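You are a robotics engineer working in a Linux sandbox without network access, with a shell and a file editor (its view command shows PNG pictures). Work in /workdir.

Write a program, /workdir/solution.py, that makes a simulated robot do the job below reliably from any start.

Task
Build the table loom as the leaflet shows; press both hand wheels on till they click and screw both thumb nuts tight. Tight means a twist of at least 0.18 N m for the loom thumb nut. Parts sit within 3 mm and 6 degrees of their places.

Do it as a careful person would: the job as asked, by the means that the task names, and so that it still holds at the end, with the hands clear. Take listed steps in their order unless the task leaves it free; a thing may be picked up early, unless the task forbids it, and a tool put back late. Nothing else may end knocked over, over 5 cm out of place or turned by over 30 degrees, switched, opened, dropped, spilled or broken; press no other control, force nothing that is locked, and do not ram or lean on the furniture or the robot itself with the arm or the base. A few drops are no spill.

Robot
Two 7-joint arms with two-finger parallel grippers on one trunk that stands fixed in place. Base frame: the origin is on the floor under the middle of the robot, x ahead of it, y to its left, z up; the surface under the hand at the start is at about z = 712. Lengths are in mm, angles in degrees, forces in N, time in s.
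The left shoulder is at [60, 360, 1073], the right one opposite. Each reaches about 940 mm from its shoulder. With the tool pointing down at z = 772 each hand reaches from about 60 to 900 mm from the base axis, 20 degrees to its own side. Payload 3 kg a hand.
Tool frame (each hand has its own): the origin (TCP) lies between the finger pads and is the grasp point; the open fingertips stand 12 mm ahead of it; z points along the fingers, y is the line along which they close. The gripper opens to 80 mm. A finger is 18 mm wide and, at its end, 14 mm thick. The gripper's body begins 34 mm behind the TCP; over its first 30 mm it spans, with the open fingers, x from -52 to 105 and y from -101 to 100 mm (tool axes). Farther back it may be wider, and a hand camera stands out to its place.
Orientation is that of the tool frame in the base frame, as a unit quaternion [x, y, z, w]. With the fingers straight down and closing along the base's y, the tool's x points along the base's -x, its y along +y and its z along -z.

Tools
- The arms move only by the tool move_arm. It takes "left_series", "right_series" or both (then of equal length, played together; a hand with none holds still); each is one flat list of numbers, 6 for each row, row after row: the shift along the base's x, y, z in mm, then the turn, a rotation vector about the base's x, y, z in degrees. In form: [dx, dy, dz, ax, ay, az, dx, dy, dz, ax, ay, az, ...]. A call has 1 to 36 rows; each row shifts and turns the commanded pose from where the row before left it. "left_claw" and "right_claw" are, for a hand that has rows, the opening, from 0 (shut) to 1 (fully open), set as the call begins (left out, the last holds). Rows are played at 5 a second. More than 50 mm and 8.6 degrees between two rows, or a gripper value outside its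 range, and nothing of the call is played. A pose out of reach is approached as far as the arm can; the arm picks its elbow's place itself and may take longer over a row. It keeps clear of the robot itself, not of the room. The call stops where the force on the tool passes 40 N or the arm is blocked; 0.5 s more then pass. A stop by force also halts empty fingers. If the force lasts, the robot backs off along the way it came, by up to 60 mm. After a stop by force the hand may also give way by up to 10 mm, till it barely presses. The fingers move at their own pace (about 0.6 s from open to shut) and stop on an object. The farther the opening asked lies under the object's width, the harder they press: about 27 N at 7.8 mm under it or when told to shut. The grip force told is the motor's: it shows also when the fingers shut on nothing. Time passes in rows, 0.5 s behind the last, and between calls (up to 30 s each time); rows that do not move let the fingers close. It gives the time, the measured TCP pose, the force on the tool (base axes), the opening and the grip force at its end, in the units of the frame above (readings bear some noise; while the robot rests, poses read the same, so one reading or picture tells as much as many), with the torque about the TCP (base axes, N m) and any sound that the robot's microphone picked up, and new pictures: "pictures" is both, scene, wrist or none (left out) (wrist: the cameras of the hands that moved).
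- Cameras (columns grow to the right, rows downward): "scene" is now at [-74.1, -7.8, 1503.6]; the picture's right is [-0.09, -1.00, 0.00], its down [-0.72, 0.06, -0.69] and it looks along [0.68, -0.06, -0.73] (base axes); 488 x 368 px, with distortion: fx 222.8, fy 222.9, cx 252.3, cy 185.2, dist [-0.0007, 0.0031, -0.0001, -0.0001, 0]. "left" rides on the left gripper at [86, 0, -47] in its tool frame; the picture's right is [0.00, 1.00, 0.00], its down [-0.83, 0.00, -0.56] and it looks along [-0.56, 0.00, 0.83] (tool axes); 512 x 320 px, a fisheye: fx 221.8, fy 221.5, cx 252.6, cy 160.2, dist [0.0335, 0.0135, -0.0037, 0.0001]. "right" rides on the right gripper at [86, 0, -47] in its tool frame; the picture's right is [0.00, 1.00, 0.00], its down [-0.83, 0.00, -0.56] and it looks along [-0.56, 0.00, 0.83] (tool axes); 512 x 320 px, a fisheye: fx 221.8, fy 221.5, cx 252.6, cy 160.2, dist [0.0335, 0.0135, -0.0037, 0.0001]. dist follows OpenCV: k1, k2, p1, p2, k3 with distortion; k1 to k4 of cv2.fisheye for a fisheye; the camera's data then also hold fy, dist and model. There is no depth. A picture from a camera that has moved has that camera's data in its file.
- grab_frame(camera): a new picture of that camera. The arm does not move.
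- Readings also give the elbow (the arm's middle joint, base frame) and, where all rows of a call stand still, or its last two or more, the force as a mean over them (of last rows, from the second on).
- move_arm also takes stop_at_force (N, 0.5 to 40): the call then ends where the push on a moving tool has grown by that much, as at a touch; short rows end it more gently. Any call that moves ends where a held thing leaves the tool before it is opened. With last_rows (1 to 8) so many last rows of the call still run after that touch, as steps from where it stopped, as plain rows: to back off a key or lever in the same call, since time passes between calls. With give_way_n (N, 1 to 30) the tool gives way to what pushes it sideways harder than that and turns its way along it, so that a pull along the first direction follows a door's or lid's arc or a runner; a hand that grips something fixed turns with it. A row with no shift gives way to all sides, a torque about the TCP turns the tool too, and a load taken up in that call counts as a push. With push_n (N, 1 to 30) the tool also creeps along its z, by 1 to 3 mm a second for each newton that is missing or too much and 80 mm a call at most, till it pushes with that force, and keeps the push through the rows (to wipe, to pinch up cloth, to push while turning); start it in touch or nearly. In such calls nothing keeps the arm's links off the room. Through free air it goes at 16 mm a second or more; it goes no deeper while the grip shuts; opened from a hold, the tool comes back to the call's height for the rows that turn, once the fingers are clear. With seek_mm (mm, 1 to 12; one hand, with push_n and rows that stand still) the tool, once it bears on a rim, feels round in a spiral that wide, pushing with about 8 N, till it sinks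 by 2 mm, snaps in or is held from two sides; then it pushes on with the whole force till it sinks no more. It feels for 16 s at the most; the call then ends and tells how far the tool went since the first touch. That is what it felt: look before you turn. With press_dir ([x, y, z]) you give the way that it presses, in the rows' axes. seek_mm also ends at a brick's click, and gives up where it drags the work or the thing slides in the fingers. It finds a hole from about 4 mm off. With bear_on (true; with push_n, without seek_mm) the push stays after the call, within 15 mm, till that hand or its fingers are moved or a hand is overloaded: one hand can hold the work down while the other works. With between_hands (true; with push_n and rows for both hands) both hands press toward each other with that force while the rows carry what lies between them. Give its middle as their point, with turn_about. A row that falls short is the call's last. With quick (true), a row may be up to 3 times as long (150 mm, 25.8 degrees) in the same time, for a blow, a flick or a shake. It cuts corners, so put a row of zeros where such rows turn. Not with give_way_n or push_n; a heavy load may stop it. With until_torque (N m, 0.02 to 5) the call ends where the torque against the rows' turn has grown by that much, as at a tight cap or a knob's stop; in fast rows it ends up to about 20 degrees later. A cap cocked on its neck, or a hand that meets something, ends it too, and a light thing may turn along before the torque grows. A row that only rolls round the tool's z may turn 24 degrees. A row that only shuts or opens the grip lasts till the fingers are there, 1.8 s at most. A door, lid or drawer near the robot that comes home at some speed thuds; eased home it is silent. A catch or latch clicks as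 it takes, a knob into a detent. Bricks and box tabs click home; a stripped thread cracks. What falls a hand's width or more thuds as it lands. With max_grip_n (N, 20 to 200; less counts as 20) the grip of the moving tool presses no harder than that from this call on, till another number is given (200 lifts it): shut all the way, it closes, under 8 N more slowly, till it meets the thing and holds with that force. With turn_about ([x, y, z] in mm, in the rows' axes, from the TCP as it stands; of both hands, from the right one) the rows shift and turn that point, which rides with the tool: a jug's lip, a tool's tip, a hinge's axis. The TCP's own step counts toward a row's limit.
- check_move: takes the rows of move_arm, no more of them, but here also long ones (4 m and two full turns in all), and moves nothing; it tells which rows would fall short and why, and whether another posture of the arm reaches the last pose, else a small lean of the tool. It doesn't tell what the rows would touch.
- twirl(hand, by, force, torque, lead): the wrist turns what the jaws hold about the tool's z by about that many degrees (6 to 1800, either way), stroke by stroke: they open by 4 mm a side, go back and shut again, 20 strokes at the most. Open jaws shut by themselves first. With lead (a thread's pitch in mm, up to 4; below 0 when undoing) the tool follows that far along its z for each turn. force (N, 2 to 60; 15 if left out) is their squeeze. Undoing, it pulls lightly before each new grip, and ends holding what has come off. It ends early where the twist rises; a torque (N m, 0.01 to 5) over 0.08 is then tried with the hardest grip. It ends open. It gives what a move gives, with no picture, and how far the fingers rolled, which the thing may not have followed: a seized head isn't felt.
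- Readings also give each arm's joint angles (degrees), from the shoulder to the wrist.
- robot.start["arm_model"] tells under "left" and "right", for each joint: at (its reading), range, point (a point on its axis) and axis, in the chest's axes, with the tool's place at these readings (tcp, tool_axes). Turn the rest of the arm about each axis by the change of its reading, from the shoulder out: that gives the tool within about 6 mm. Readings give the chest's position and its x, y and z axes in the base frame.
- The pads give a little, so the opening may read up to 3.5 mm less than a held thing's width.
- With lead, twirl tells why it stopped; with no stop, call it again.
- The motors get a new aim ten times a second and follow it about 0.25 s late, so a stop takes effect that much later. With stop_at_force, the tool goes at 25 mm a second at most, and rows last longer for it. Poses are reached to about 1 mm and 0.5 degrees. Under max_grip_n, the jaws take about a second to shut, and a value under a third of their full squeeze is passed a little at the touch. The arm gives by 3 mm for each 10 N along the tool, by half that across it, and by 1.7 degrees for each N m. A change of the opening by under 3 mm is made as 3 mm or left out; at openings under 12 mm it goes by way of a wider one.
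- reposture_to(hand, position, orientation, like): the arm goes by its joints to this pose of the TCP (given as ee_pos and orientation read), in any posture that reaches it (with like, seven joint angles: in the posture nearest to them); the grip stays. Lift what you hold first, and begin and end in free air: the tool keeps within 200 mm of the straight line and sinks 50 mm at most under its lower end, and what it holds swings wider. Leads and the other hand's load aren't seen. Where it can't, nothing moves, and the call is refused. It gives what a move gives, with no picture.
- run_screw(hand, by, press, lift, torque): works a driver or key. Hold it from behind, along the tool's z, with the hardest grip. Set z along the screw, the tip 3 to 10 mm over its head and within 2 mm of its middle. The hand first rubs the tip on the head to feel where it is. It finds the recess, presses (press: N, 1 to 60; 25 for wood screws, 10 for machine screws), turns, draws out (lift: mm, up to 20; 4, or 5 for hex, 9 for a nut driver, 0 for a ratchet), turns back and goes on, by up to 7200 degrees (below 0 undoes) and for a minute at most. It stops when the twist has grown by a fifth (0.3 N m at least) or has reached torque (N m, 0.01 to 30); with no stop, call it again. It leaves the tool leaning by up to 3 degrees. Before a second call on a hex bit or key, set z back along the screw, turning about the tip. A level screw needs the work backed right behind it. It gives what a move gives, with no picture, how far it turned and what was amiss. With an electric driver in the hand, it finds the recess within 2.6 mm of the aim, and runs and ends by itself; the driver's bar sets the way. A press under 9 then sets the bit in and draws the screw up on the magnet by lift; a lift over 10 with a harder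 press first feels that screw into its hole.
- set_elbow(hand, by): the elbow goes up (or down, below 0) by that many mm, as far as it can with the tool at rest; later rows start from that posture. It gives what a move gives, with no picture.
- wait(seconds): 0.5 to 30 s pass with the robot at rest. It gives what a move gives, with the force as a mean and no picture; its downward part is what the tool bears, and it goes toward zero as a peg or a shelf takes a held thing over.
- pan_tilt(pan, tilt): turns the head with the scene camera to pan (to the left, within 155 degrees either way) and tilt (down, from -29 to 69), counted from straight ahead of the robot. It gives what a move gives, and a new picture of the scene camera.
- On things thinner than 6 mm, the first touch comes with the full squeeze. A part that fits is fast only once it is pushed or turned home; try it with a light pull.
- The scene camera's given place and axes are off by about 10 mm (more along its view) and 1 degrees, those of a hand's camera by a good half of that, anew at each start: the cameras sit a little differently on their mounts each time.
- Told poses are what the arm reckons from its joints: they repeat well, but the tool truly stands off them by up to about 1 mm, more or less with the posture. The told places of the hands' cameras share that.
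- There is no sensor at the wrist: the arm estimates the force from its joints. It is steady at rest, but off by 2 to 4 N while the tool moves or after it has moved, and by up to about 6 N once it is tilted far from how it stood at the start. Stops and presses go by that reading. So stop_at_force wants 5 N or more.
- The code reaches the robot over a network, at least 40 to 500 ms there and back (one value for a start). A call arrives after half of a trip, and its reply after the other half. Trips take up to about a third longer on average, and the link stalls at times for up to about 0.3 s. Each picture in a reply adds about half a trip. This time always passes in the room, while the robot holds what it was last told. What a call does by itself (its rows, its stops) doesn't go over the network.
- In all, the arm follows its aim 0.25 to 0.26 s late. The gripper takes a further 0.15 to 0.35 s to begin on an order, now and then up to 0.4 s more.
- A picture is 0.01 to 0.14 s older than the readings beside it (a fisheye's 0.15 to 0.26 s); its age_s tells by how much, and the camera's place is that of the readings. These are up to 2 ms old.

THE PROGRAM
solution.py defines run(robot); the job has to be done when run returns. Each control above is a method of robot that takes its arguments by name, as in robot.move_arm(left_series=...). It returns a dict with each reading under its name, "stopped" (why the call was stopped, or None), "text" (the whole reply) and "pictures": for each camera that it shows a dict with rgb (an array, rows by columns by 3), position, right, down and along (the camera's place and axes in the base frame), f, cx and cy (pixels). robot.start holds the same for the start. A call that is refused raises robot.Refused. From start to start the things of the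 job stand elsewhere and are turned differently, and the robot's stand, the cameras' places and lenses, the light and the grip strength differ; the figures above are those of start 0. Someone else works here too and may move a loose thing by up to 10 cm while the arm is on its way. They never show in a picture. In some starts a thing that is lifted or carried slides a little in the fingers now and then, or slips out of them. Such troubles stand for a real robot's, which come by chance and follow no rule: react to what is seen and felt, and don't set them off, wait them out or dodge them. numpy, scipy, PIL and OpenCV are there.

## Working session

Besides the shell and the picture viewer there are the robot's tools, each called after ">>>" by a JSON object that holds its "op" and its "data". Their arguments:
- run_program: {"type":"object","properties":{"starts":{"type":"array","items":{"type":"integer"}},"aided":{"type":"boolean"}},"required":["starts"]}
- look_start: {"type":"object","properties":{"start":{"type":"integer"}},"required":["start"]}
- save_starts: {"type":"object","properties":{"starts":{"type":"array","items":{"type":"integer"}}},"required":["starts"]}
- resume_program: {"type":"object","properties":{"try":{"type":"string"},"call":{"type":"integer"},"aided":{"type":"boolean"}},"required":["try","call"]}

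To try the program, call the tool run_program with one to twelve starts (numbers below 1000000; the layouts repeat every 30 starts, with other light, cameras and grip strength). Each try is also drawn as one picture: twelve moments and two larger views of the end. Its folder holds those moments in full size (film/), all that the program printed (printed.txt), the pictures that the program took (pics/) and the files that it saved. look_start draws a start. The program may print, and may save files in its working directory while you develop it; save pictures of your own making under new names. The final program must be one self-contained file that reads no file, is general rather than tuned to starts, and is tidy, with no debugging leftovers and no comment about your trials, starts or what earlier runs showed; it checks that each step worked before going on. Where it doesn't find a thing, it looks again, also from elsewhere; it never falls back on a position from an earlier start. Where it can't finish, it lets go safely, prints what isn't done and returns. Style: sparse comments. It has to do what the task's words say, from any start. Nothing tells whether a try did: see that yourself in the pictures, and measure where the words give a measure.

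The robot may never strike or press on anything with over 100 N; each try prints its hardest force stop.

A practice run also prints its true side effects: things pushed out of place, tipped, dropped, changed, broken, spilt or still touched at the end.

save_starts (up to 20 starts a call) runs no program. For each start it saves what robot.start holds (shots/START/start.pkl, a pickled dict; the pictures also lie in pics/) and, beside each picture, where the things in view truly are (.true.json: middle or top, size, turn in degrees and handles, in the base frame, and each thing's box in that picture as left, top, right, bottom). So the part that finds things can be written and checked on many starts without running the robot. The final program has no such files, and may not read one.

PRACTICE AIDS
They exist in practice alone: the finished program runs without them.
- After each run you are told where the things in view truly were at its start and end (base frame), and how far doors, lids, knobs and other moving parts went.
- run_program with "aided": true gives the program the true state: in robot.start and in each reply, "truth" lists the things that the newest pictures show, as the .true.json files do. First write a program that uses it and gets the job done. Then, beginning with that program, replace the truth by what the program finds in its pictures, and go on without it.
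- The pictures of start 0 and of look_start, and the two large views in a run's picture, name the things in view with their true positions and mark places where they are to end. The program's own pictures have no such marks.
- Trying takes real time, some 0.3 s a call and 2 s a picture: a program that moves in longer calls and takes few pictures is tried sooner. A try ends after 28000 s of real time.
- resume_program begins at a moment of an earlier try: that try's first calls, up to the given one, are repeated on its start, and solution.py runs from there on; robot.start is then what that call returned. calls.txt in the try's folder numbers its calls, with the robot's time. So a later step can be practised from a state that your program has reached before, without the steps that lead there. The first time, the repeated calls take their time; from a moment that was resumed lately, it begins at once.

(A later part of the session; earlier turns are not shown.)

```bash
cd /workdir && ls && ls src dev runs | head -120 && wc -l src/*.py dev/*.py && cat mk.py L
```

```text
L
dev
mk.py
pics
runs
shots
solution.py
src
start0
tab.py
tmp
up.py
dev:
am.py
ba.py
ba2.py
cal0.pkl
cal0v.pkl
cal14.pkl
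cam.py
e1.py
e2.py
e3.py
ld.py
lib0.py
log.py
m.py
ov.py
t1.py
t10.py
t11.py
t12.py
t13.py
t14.py
t15.py
t16.py
t17.py
t2.py
t3.py
t4.py
t5.py
t6.py
t7.py
t8.py
t9.py
two.py
two2.py
v.py
x0.py
x1.py
x2.py
x3.py
x4.py
x5.py
x6.py
x7.py
x8.py

runs:
004_start0
005_start0
006_start0
007_start22
008_start22
009_start22
010_start22
011_start22
012_start22
013_start22
014_start0
014_start1
014_start13
014_start15
014_start18
014_start2
014_start20
014_start25
014_start3
014_start4
014_start5
014_start9
015_start10
015_start12
015_start14
015_start22

src:
a_geom.py
b_parts.py
c_arm.py
d_view.py
e_fit.py
f_find.py
g_plan.py
h_look.py
i_build.py
   230 src/a_geom.py
    80 src/b_parts.py
   170 src/c_arm.py
   142 src/d_view.py
   159 src/e_fit.py
   132 src/f_find.py
   253 src/g_plan.py
   183 src/h_look.py
   268 src/i_build.py
     1 dev/am.py
    41 dev/ba.py
    29 dev/ba2.py
    50 dev/cam.py
    11 dev/e1.py
    58 dev/e2.py
    30 dev/e3.py
    61 dev/ld.py
    30 dev/lib0.py
   117 dev/log.py
     5 dev/m.py
    28 dev/ov.py
     6 dev/t1.py
    15 dev/t10.py
    14 dev/t11.py
    18 dev/t12.py
    21 dev/t13.py
    50 dev/t14.py
    34 dev/t15.py
    80 dev/t16.py
    12 dev/t17.py
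     8 dev/t2.py
     8 dev/t3.py
    11 dev/t4.py
     9 dev/t5.py
    32 dev/t6.py
    10 dev/t7.py
    13 dev/t8.py
    15 dev/t9.py
    47 dev/two.py
    47 dev/two2.py
    11 dev/v.py
    25 dev/x0.py
    17 dev/x1.py
    26 dev/x2.py
    37 dev/x3.py
    32 dev/x4.py
    27 dev/x5.py
    21 dev/x6.py
    16 dev/x7.py
    12 dev/x8.py
  2752 total
# python3 mk.py [final] [stop=word] [resume=run:call] [extra=file]
import sys,glob,pickle,base64
a=dict((x+'=').split('=')[:2] for x in sys.argv[1:])
s='\n'.join(open(f).read() for f in sorted(glob.glob('/workdir/src/*.py')))
if 'final' not in a:
    R=None
    if 'resume' in a:
        d,n=a['resume'].split(':'); st=pickle.load(open(f'/workdir/runs/{d}/snaps.pkl','rb'))[1]
        R=base64.b64encode(pickle.dumps((int(n),st[int(n)]))).decode()
    s+='\nSTOP=%r\nRESUME=%r\n'%(a.get('stop'),R)+open('/workdir/dev/am.py').read()+open('/workdir/dev/log.py').read()
    if 'extra' in a: s+=open(a['extra']).read()
open('/workdir/solution.py','w').write(s); compile(s,'s','exec')
#!/bin/bash
# L run from to [grep -v pattern]
awk -v a=$2 -v b=$3 '$1>=a && $1<=b' /workdir/runs/$1/log.txt | grep -v "${4:-zzzz}" | sed 's/^ *\([0-9]*\) *[0-9.]* */\1 /; s/-0\.0/0/g; s/\([ []\)0\.0/\10/g; s/move_arm //; s/stopped in row [0-9]* ([a-z]* hand): //' | cut -c1-${W:-190}
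```

```bash
cd /workdir && cat src/a_geom.py src/b_parts.py src/c_arm.py
```

```text
"""Builds the table loom. Lengths are in mm, angles in degrees, poses are 4 x 4 matrices."""
import itertools
import re

import cv2
import numpy as np
from scipy.ndimage import gaussian_filter1d
from scipy.optimize import least_squares
from scipy.spatial import ConvexHull
from scipy.spatial.transform import Rotation

X, Y, Z = np.eye(3)


# ---------------------------------------------------------------- geometry

def shift(*v):
    T = np.eye(4)
    T[:3, 3] = v[0] if len(v) == 1 else v
    return T


def turn(axis, deg=1.0):
    T = np.eye(4)
    T[:3, :3] = Rotation.from_rotvec(np.radians(deg) * np.asarray(axis, float)).as_matrix()
    return T


def inv(T):
    out = np.eye(4)
    out[:3, :3] = T[:3, :3].T
    out[:3, 3] = -T[:3, :3].T @ T[:3, 3]
    return out


def apply(T, points):
    return np.asarray(points, float) @ T[:3, :3].T + T[:3, 3]


def small(v):
    """The pose for a shift and a rotation vector."""
    return shift(v[:3]) @ turn(v[3:6])


def rotvec(R):
    return np.degrees(Rotation.from_matrix(R[:3, :3]).as_rotvec())


def step(A, B):
    """Shift and turn, in base axes, that lead from pose A to pose B."""
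    return np.r_[B[:3, 3] - A[:3, 3], rotvec(B[:3, :3] @ A[:3, :3].T)]


def stepped(A, v):
    B = turn(v[3:6]) @ A
    B[:3, 3] = A[:3, 3] + v[:3]
    return B


def norm(v):
    return np.linalg.norm(v, axis=-1)


def unit(v):
    return v / (norm(v)[..., None] + 1e-12)


def angle(a, b):
    return np.degrees(np.arccos(np.clip(unit(a) @ unit(b), -1, 1)))


def heading(v):
    return np.degrees(np.arctan2(v[..., 1], v[..., 0]))


def swing(a, b):
    """The shortest turn that takes direction a to direction b."""
    return turn(unit(np.cross(a, b)), angle(a, b))


DOWN = turn(Y, 180)


def tool(position, yaw=0.0, lean=0.0):
    """Fingers down, the camera facing `yaw`, then leant so that the fingers point that way."""
    return shift(position) @ turn(Z, yaw) @ turn(Y, -lean) @ DOWN


def span(r):
    return (-r, r) if np.isscalar(r) else r


def box(x, y, z):
    return np.array(list(itertools.product(span(x), span(y), span(z))), float)


def lathe(axis, *rings, at=(0, 0, 0), n=24):
    """A convex body of revolution from (height, radius) pairs."""
    a = (np.arange(n) + 0.5) * 2 * np.pi / n
    points = np.vstack([np.c_[np.full(n, h), r * np.cos(a), r * np.sin(a)] for h, r in rings])
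    return np.roll(points, axis, 1) + at


def mirrored(pieces, axis):
    return pieces + [p * np.where(np.arange(3) == axis, -1, 1) for p in pieces]


class Boxes:
    """Oriented boxes, for clearance checks."""

    def __init__(self, centre, axes, half):
        self.centre, self.axes, self.half = centre, axes, half

    @staticmethod
    def around(pieces):
        """One box for each piece, but four that make an octagon for a thick round one."""
        rows = []
        for p in pieces:
            centre, half = (p.max(0) + p.min(0)) / 2, (p.max(0) - p.min(0)) / 2
            if len(p) > 40 and half[1] > 10:
                axis = X if np.isclose(half[1], half[2]) else Z
                rows += [(centre, turn(axis, a)[:3, :3], half * (1, 0.42, 1)) for a in range(0, 180, 45)]
            else:
                rows.append((centre, np.eye(3), half))
        return Boxes(*map(np.array, zip(*rows)))

    @staticmethod
    def join(groups):
        return Boxes(*(np.concatenate([getattr(g, k) for g in groups]) for k in ("centre", "axes", "half")))

    def at(self, T):
        return Boxes(apply(T, self.centre), T[:3, :3] @ self.axes, self.half)

    def gaps(self, other, limit=30.0):
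        """For each box a lower bound of its distance to the other group, below 0 where they overlap."""
        reach_a = (np.abs(self.axes) @ self.half[..., None])[..., 0]
        reach_b = (np.abs(other.axes) @ other.half[..., None])[..., 0]
        i, j = np.nonzero(np.abs(self.centre[:, 2, None] - other.centre[:, 2]) - reach_a[:, 2, None] < reach_b[:, 2] + limit)
        for k in (1, 0):
            close = np.abs(self.centre[i, k] - other.centre[j, k]) - reach_a[i, k] - reach_b[j, k] < limit
            i, j = i[close], j[close]
        out = np.full(len(self.centre), limit)
        if len(i):
            A, B = self.axes[i].transpose(0, 2, 1), other.axes[j].transpose(0, 2, 1)
            mixed = np.cross(A[:, :, None], B[:, None]).reshape(-1, 9, 3)
            ways = np.concatenate([A, B, np.where(norm(mixed)[..., None] > 1e-3, unit(mixed), A[:, :1])], 1)
            gap = (np.abs(ways @ (self.centre[i] - other.centre[j])[..., None])
                   - np.abs(ways @ self.axes[i]) @ self.half[i][..., None]
                   - np.abs(ways @ other.axes[j]) @ other.half[j][..., None])
            np.minimum.at(out, i, gap[..., 0].max(1))
        return out


class Shape:
    """A union of convex pieces, with points along its edges for fitting it to pictures."""

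    def __init__(self, pieces, pitch=2.0, marks=()):
        self.pieces, self.pitch = pieces, pitch
        self.boxes = Boxes.around(pieces)
        self.corners = np.vstack(pieces)
        self.middle = (self.corners.min(0) + self.corners.max(0)) / 2
        self.radius = norm(self.corners - self.middle).max()
        self.skins = [np.unique((p + p[:, None]).reshape(-1, 3) / 2, axis=0) if len(p) < 16 else p for p in pieces]
        hulls = [ConvexHull(p) for p in pieces]
        self.planes = [np.unique(h.equations.round(5), axis=0) for h in hulls]
        rows = []
        for k, hull in enumerate(hulls):
            own = []
            for f, g in ((f, g) for f, around in enumerate(hull.neighbors) for g in around if g > f):
                n1, n2 = hull.equations[[f, g], :3]
                if n1 @ n2 < 0.9999:
                    a, b = hull.points[np.intersect1d(hull.simplices[f], hull.simplices[g])]
                    own += self.sample(a, b, n1, n2, pitch)
            p, _, n1, n2 = np.array(own).transpose(1, 0, 2)
            buried = self.contains(p + 0.2 * n1 - 0.1 * n2, k) | self.contains(p + 0.2 * n2 - 0.1 * n1, k)
            rows += list(itertools.compress(own, ~buried))
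        for outline, normal in marks:
            for a, b in zip(outline, np.roll(outline, 1, 0)):
                rows += self.sample(a, b, normal, normal, pitch)
        self.point, self.tangent, self.n1, self.n2 = np.array(rows).transpose(1, 0, 2)
        bend = (self.n1 * self.n2).sum(1)
        self.sharp = (bend < 0.75) | (bend > 0.9999)

    @staticmethod
    def sample(a, b, n1, n2, pitch):
        n = max(1, round(norm(b - a) / pitch))
        return [(a + (b - a) * (i + 0.5) / n, unit(b - a), n1, n2) for i in range(n)]

    def contains(self, points, but=None):
        inside = np.zeros(len(points), bool)
        for k, planes in enumerate(self.planes):
            if k != but:
                inside |= (points @ planes[:, :3].T + planes[:, 3]).max(1) < 0
        return inside

    def hides(self, eye, points, grow=-0.15):
        """Which of the points (in the shape's frame) it hides from the eye."""
        ray = points - eye
        t = np.clip(ray @ (self.middle - eye) / (ray * ray).sum(1), 0, 1)
        near = np.nonzero(norm(eye + ray * t[:, None] - self.middle) < self.radius + max(grow, 0) + 1)[0]
        hidden = np.zeros(len(points), bool)
        for planes in self.planes if len(near) else ():
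            rate = ray[near] @ planes[:, :3].T
            rate[np.abs(rate) < 1e-9] = 1e-9
            t = (grow - planes[:, :3] @ eye - planes[:, 3]) / rate
            enter = np.maximum(np.where(rate < 0, t, 0).max(1), 0)
            hidden[near] |= enter < np.minimum(np.where(rate > 0, t, 1).min(1), 1)
        return hidden


class Thing:
    def __init__(self, kind, pose, shape=None):
        self.kind, self.pose, self.shape = kind, pose, shape or SHAPES[kind]
        self.sure, self.handled = True, False

    @property
    def middle(self):
        return apply(self.pose, self.shape.middle)

    @property
    def boxes(self):
        return self.shape.boxes.at(self.pose)

    def at(self, pose):
        return Thing(self.kind, pose, self.shape)

    def hides(self, eye, points, grow):
        back = inv(self.pose)
        return self.shape.hides(apply(back, eye), apply(back, points), grow)


# ---------------------------------------------------------------- the kit
# The kit's frame lies in the middle of the loom base's top, x along the beams, away from their stubs.

MAT_Z, TABLE_Z = -14.0, -20.0
MAT_X, MAT_Y = (-205.0, 105.0), (-380.0, 380.0)


def tooth(x0, x1, z0, z1, lead0=2.0, lead1=2.0):
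    outline = [(x0, z0), (x1, z0), (x0, z1 - 1.5 * lead0), (x0 + lead0, z1), (x1, z1 - 1.5 * lead1), (x1 - lead1, z1)]
    return np.array([(x, y, z) for x, z in outline for y in (-6, 6)], float)


def flat(outline, z):
    return np.array([(x, y, h) for x, y in outline for h in np.atleast_1d(z)], float)


def oblong(x, y, z):
    return box(x, y, (z,))[[0, 1, 3, 2]]


def boat(quarter):
    half = quarter + [(-x, y) for x, y in quarter[::-1] if x]
    return half + [(x, -y) for x, y in half[::-1] if y]


HEDDLE = Shape([box(66.2, 3, (0, 79)), box(52.4, 4.9, (0, 10.5)), box(52.4, 4.9, (68.7, 79))])
SHAPES = {
    "side": Shape([box(80, 6, (-10, 0)), box(122, 6, (0, 20)), tooth(-12.6, 12.6, 20, 102),
                   lathe(2, (102, 3), (121, 3), (123, 1.5), n=12)]
                  + mirrored([box((19.4, 34), 6, (20, 50)), tooth(19.4, 34, 50, 102, 2, 0), tooth(34, 55.6, 20, 50, 0, 2),
                              box((55.6, 68.4), 6, (20, 36)), tooth(68.4, 93.6, 20, 50),
                              box((93.6, 106.4), 6, (20, 24)), tooth(106.4, 122, 20, 50, 2, 0)], 0)),
    "beam": Shape([lathe(0, (-43.2, 12.8), (42.2, 12.8)), lathe(0, (-52, 12), (52, 12)),
                   lathe(0, (-72.5, 6), (68, 6)), lathe(0, (-84.5, 2.5), (-82.5, 4.5), (-72, 4.5))]),
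    "rod": Shape([lathe(0, (-52, 8), (52, 8)), lathe(0, (-66.3, 6), (66.3, 6))]),
    "blue heddle": HEDDLE,
    "yellow heddle": HEDDLE,
    "key": Shape([box(12.6, 6.6, (-0.6, 13)), box(5.9, 4.9, (-13, -0.6))] + mirrored([box(12.6, (6.6, 9), (-5.4, 13))], 1), 1.3),
    "wheel": Shape([lathe(0, (-7.6, 19.9), (7.6, 19.9), n=32)], 1.5, [(lathe(0, (7.8, 4.7), n=16), X)]),
    "bar": Shape([box(74, 26, 5)], marks=[(oblong(39, 12, 5), Z)]
                 + [(lathe(2, (5, 3.7), at=(x, 0, 0), n=16), Z) for x in (-60, 60)]),
    "nut": Shape([lathe(2, (-2.5, 12.4), (6.5, 12.4), n=48), lathe(2, (-6.5, 6.5), (-2.5, 6.5))], 1.5,
                 [(lathe(2, (6.5 * s, 3.2), n=16), s * Z) for s in (-1, 1)]),
    "shuttle": Shape([flat(boat([(37.5, 0), (30.6, 6.6), (18, 10.4)]), (-8.2, 7.5))], 1.5,
                     [(flat(boat([(17, 2.2), (0, 4.8)]), 8.2), Z)]),
}


def posts(places, x, y, height):
    return [box(x, y, (MAT_Z + 0.6, MAT_Z + height)) + (a, b, 0) for a, b in places]


def nest_posts(xs, ys, apart, x, y, height):
    return posts([(a, b + s * apart) for a in xs for b in ys for s in (-1, 1)], x, y, height)


BASE = Shape([box(75, 125, (MAT_Z + 0.6, 0))], 3.0, [(oblong((x - 6.4, x + 6.4), 80.4, 0), Z) for x in (-60, 60)])
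MAT = Shape([box(MAT_X, MAT_Y, (TABLE_Z, MAT_Z))], 6.0)
TABLE = Shape([box((-228, 600), 1000, (TABLE_Z - 40, TABLE_Z))], 500)
HOLDERS = [Shape(pieces, 2.5) for pieces in (
    nest_posts((-165, -105), (165, 225), 11.4, 5, 4.6, 13),
    nest_posts((-105, 5), (285, 345), 10.1, 12, 3.5, 9),
    nest_posts((-10, 60), (170, 225), 9.1, 8, 3.5, 12),
    nest_posts((-40, 80), (-175, -235), 10.1, 4, 3.5, 20),
    nest_posts((-40, 80), (-295, -345), 10.1, 4, 3.5, 14),
    posts([(x, y) for x in (-148, -122) for y in (-175, -235)], 3.4, 12, 8)
    + nest_posts((-135,), (-175, -235), 17.4, 9, 2.8, 5),
    mirrored(mirrored(posts([(80, 121.7)], 3.5, 11.7, 5) + posts([(68.2, 130)], 8.3, 3.5, 5), 0), 1),
)]

FINGER = Shape([box(9, (0, 14), (-6, 12)),
                np.vstack([box(9, (4, 14), (-6,)), box(10.5, (15, 26), (-24,))]), box(10.5, (0, 26), (-40, -24))], 9)

NESTS = ([("side", shift(-50, y, -4)) for y in (345, 285)]
         + [("beam", shift(20, y, -1)) for y in (-175, -235)]
         + [("wheel", shift(-135, y, 6)) for y in (-174.5, -234.5)]
         + [("rod", shift(20, y, -6)) for y in (-295, -345)]
         + [("yellow heddle", shift(25, 170, MAT_Z)), ("blue heddle", shift(25, 225, MAT_Z)),
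            ("bar", shift(-172, 30, -1) @ turn(Z, 90))])

# ---------------------------------------------------------------- arms

class Trouble(Exception):
    """A step did not work out."""


class Chain:
    """Kinematics of one arm, for judging which poses it reaches with ease."""

    def __init__(self, model, chest):
        self.at = np.array(model["at"])
        self.low, self.high = np.array(model["range"]).T
        self.point = apply(chest, model["point"])
        self.axis = unit(np.array(model["axis"]) @ chest[:3, :3].T)
        tip = shift(model["tcp"])
        tip[:3, :3] = Rotation.from_matrix(np.array(model["tool_axes"]).T).as_matrix()
        self.tip = chest @ tip
        self.sense = np.sign(self.axis[0, 2])

    def forward(self, q):
        R, p = np.tile(np.eye(3), (len(q), 1, 1)), np.zeros((len(q), 3))
        points, axes = [], []
        for point, axis, a in zip(self.point, self.axis, np.radians(q - self.at).T):
            points.append(R @ point + p)
            axes.append(R @ axis)
            K = np.cross(np.eye(3), axis)
            R = R @ (np.eye(3) + np.sin(a)[:, None, None] * K + (1 - np.cos(a))[:, None, None] * (K @ K))
            p = points[-1] - R @ point
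        tcp = R @ self.tip[:3, 3] + p
        points, axes = np.stack(points, 1), np.stack(axes, 1)
        return R @ self.tip[:3, :3], tcp, points, axes

    def split(self, T):
        """Tool poses as their lean from the vertical, their yaw within the wrist's travel, and the wrist's roll."""
        z = T[..., :3, 2]
        lean = unit(np.cross(-Z, z)) * np.arccos(np.clip(-z[..., 2:], -1, 1))
        bearing = heading(T[..., :3, 3] - self.point[0])
        roll = self.sense * (bearing - heading(Rotation.from_rotvec(-lean).apply(-T[..., :3, 0])))
        middle = (self.low[6] + self.high[6]) / 2
        roll = (roll - middle + 180) % 360 - 180 + middle
        return np.degrees(lean), bearing - self.sense * roll, roll

    def solve(self, poses):
        """Joint angles for each pose, and how many degrees they keep from any limit (below 0: out of reach)."""
        poses = np.array(poses)
        q = np.tile([0.0, 30, 0, 105, 0, 45, 0], (len(poses), 1))
        q[:, 0], q[:, 6] = self.sense * heading(poses[:, :3, 3] - self.point[0]), self.split(poses)[2]
        rest = q.copy()
        for k in range(24):
            R, p, points, axes = self.forward(q)
            J = np.concatenate([np.cross(axes, p[:, None] - points) / 300, axes], 2).transpose(0, 2, 1)
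            miss = np.c_[(poses[:, :3, 3] - p) / 300,
                         Rotation.from_matrix(poses[:, :3, :3] @ R.transpose(0, 2, 1)).as_rotvec()]
            ease = 0.5 * (np.clip(q, self.low + 18, self.high - 18) - q) + (rest - q) * [0, 0, .08, 0, .08, 0, 0]
            ease = np.radians(ease)[..., None] * (k < 17)
            Jt = J.transpose(0, 2, 1)
            dq = np.degrees(ease + Jt @ np.linalg.solve(J @ Jt + 0.002 * np.eye(6), miss[..., None] - J @ ease))[..., 0]
            q = np.clip(q + dq / np.maximum(1, np.abs(dq).max(1, keepdims=True) / 20), self.low, self.high)
            q[:, 3] = np.maximum(q[:, 3], STRAIGHT_ELBOW)
        room = np.minimum(q - self.low, self.high - q)
        room[:, 3] = np.minimum(room[:, 3], (q[:, 3] - STRAIGHT_ELBOW) / 2)
        return q, np.where(norm(miss) < 0.005, room.min(1), -1.0)

    def balls(self, poses):
        """For each pose, balls (middle and radius) that cover the forearm and the hand."""
        _, _, points, axes = self.forward(self.solve(poses)[0])
        wrist, along, across = points[:, 4], axes[:, 4], axes[:, 5]
        balls = [(wrist + d * along, 60) for d in range(0, 351, 70)]
        balls += [(wrist + d * along + s * across, 50) for d in (0, 80, 160) for s in (-60, 60)]
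        balls += [((poses @ (x, y, z, 1))[:, :3], r) for x, y, z, r in
                  [(0, 0, -130, 55), (0, 0, -190, 55), (0, 0, -250, 55), (0, -70, -70, 40), (0, 0, -70, 40),
                   (0, 70, -70, 40), (85, 0, -65, 25), (0, 0, -10, 25)]]
        return np.stack([np.c_[middle, np.full(len(poses), r)] for middle, r in balls], 1)


STRAIGHT_ELBOW = 27.0


class Arm:
    def __init__(self, link, name):
        self.link, self.name = link, name
        chest = shift(link.state["chest position"])
        chest[:3, :3] = np.array(link.state["chest axes"]).T
        self.chain = Chain(link.state["arm_model"][name], chest)
        self.aim = self.pose
        self.side = np.sign(self.chain.point[0, 1])
        self.home = tool(self.chain.point[0] + (360, 180 * self.side, -73))
        self.offset, self.cast = np.eye(4), np.zeros(3)
        self.load = self.hold = self.gripped = self.origin = None

    def reading(self, key):
        return np.array(self.link.state[f"{self.name}_{key}"], float)

    @property
    def pose(self):
        T = shift(self.reading("ee_pos"))
        T[:3, :3] = Rotation.from_quat(self.reading("orientation")).as_matrix()
        return T

    @property
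    def width(self):
        return float(self.reading("width"))

    @property
    def force(self):
        return self.reading("wrist_force")

    def play(self, poses, opening=None, **options):
        """Leads the aim through the poses; gives why it stopped, if it did."""
        if opening is not None:
            options[f"{self.name}_claw"] = float(np.clip(opening / 80, 0, 1))
        for k in range(0, len(poses), 36):
            leg = poses[k:k + 36]
            rows = [step(a, b) for a, b in zip([self.aim] + leg, leg)]
            options[f"{self.name}_series"] = [round(float(v), 4) for v in np.ravel(rows)]
            reply = self.link.call("move_arm", **options)
            self.aim = leg[-1]
            if reply["stopped"] or "out of reach" in reply["text"] or "push_n" in options:
                self.aim = self.pose
                return reply["stopped"]
        return None

    def line(self, A, B, pace=45.0):
        (lean_a, yaw_a, _), (lean_b, yaw_b, _) = self.chain.split(A), self.chain.split(B)
        sweep = norm(lean_b - lean_a) + abs(yaw_b - yaw_a)
        n = max(1, int(np.ceil(max(norm(B[:3, 3] - A[:3, 3]) / pace, sweep / 8.4))))
        return [shift(A[:3, 3] + t * (B - A)[:3, 3]) @ turn(lean_a + t * (lean_b - lean_a))
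                @ turn(Z, yaw_a + t * (yaw_b - yaw_a)) @ DOWN for t in np.arange(1, n + 1) / n]

    def go(self, *goals, pace=45.0, rest=0, **options):
        poses = [T for A, B in zip((self.aim,) + goals, goals) for T in self.line(A, B, pace)]
        return self.play(poses + poses[-1:] * rest, **options)

    def settle(self, goal, within=0.35):
        """Trims the aim until the measured pose is the goal."""
        for _ in range(4):
            self.aim = self.pose
            miss = step(self.aim, goal)
            if norm(miss[:3]) < within and norm(miss[3:]) < 0.6 * within:
                break
            self.go(goal, pace=10)
        self.aim = self.pose

    def misses(self, goal):
        miss = step(self.pose, goal)
        return norm(miss[:3]) > 5 or norm(miss[3:]) > 3

    def snap(self):
        picture = self.link.call("grab_frame", camera=self.name)["pictures"][self.name]
        return View(picture, self.offset, self.cast, fingers(self.pose, self.width))

    def grip(self, opening, **options):
        self.play([self.aim], opening, **options)
        return self.width


class Link:
    """The robot, with its newest readings."""

    def __init__(self, robot):
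        self.robot = robot
        self.state, self.clicks = dict(robot.start), 0

    def call(self, control, **arguments):
        reply = getattr(self.robot, control)(**arguments)
        self.state.update(reply)
        self.clicks += bool(re.search("heard:.*(snap|click)", reply.get("text", "")))
        return reply
```

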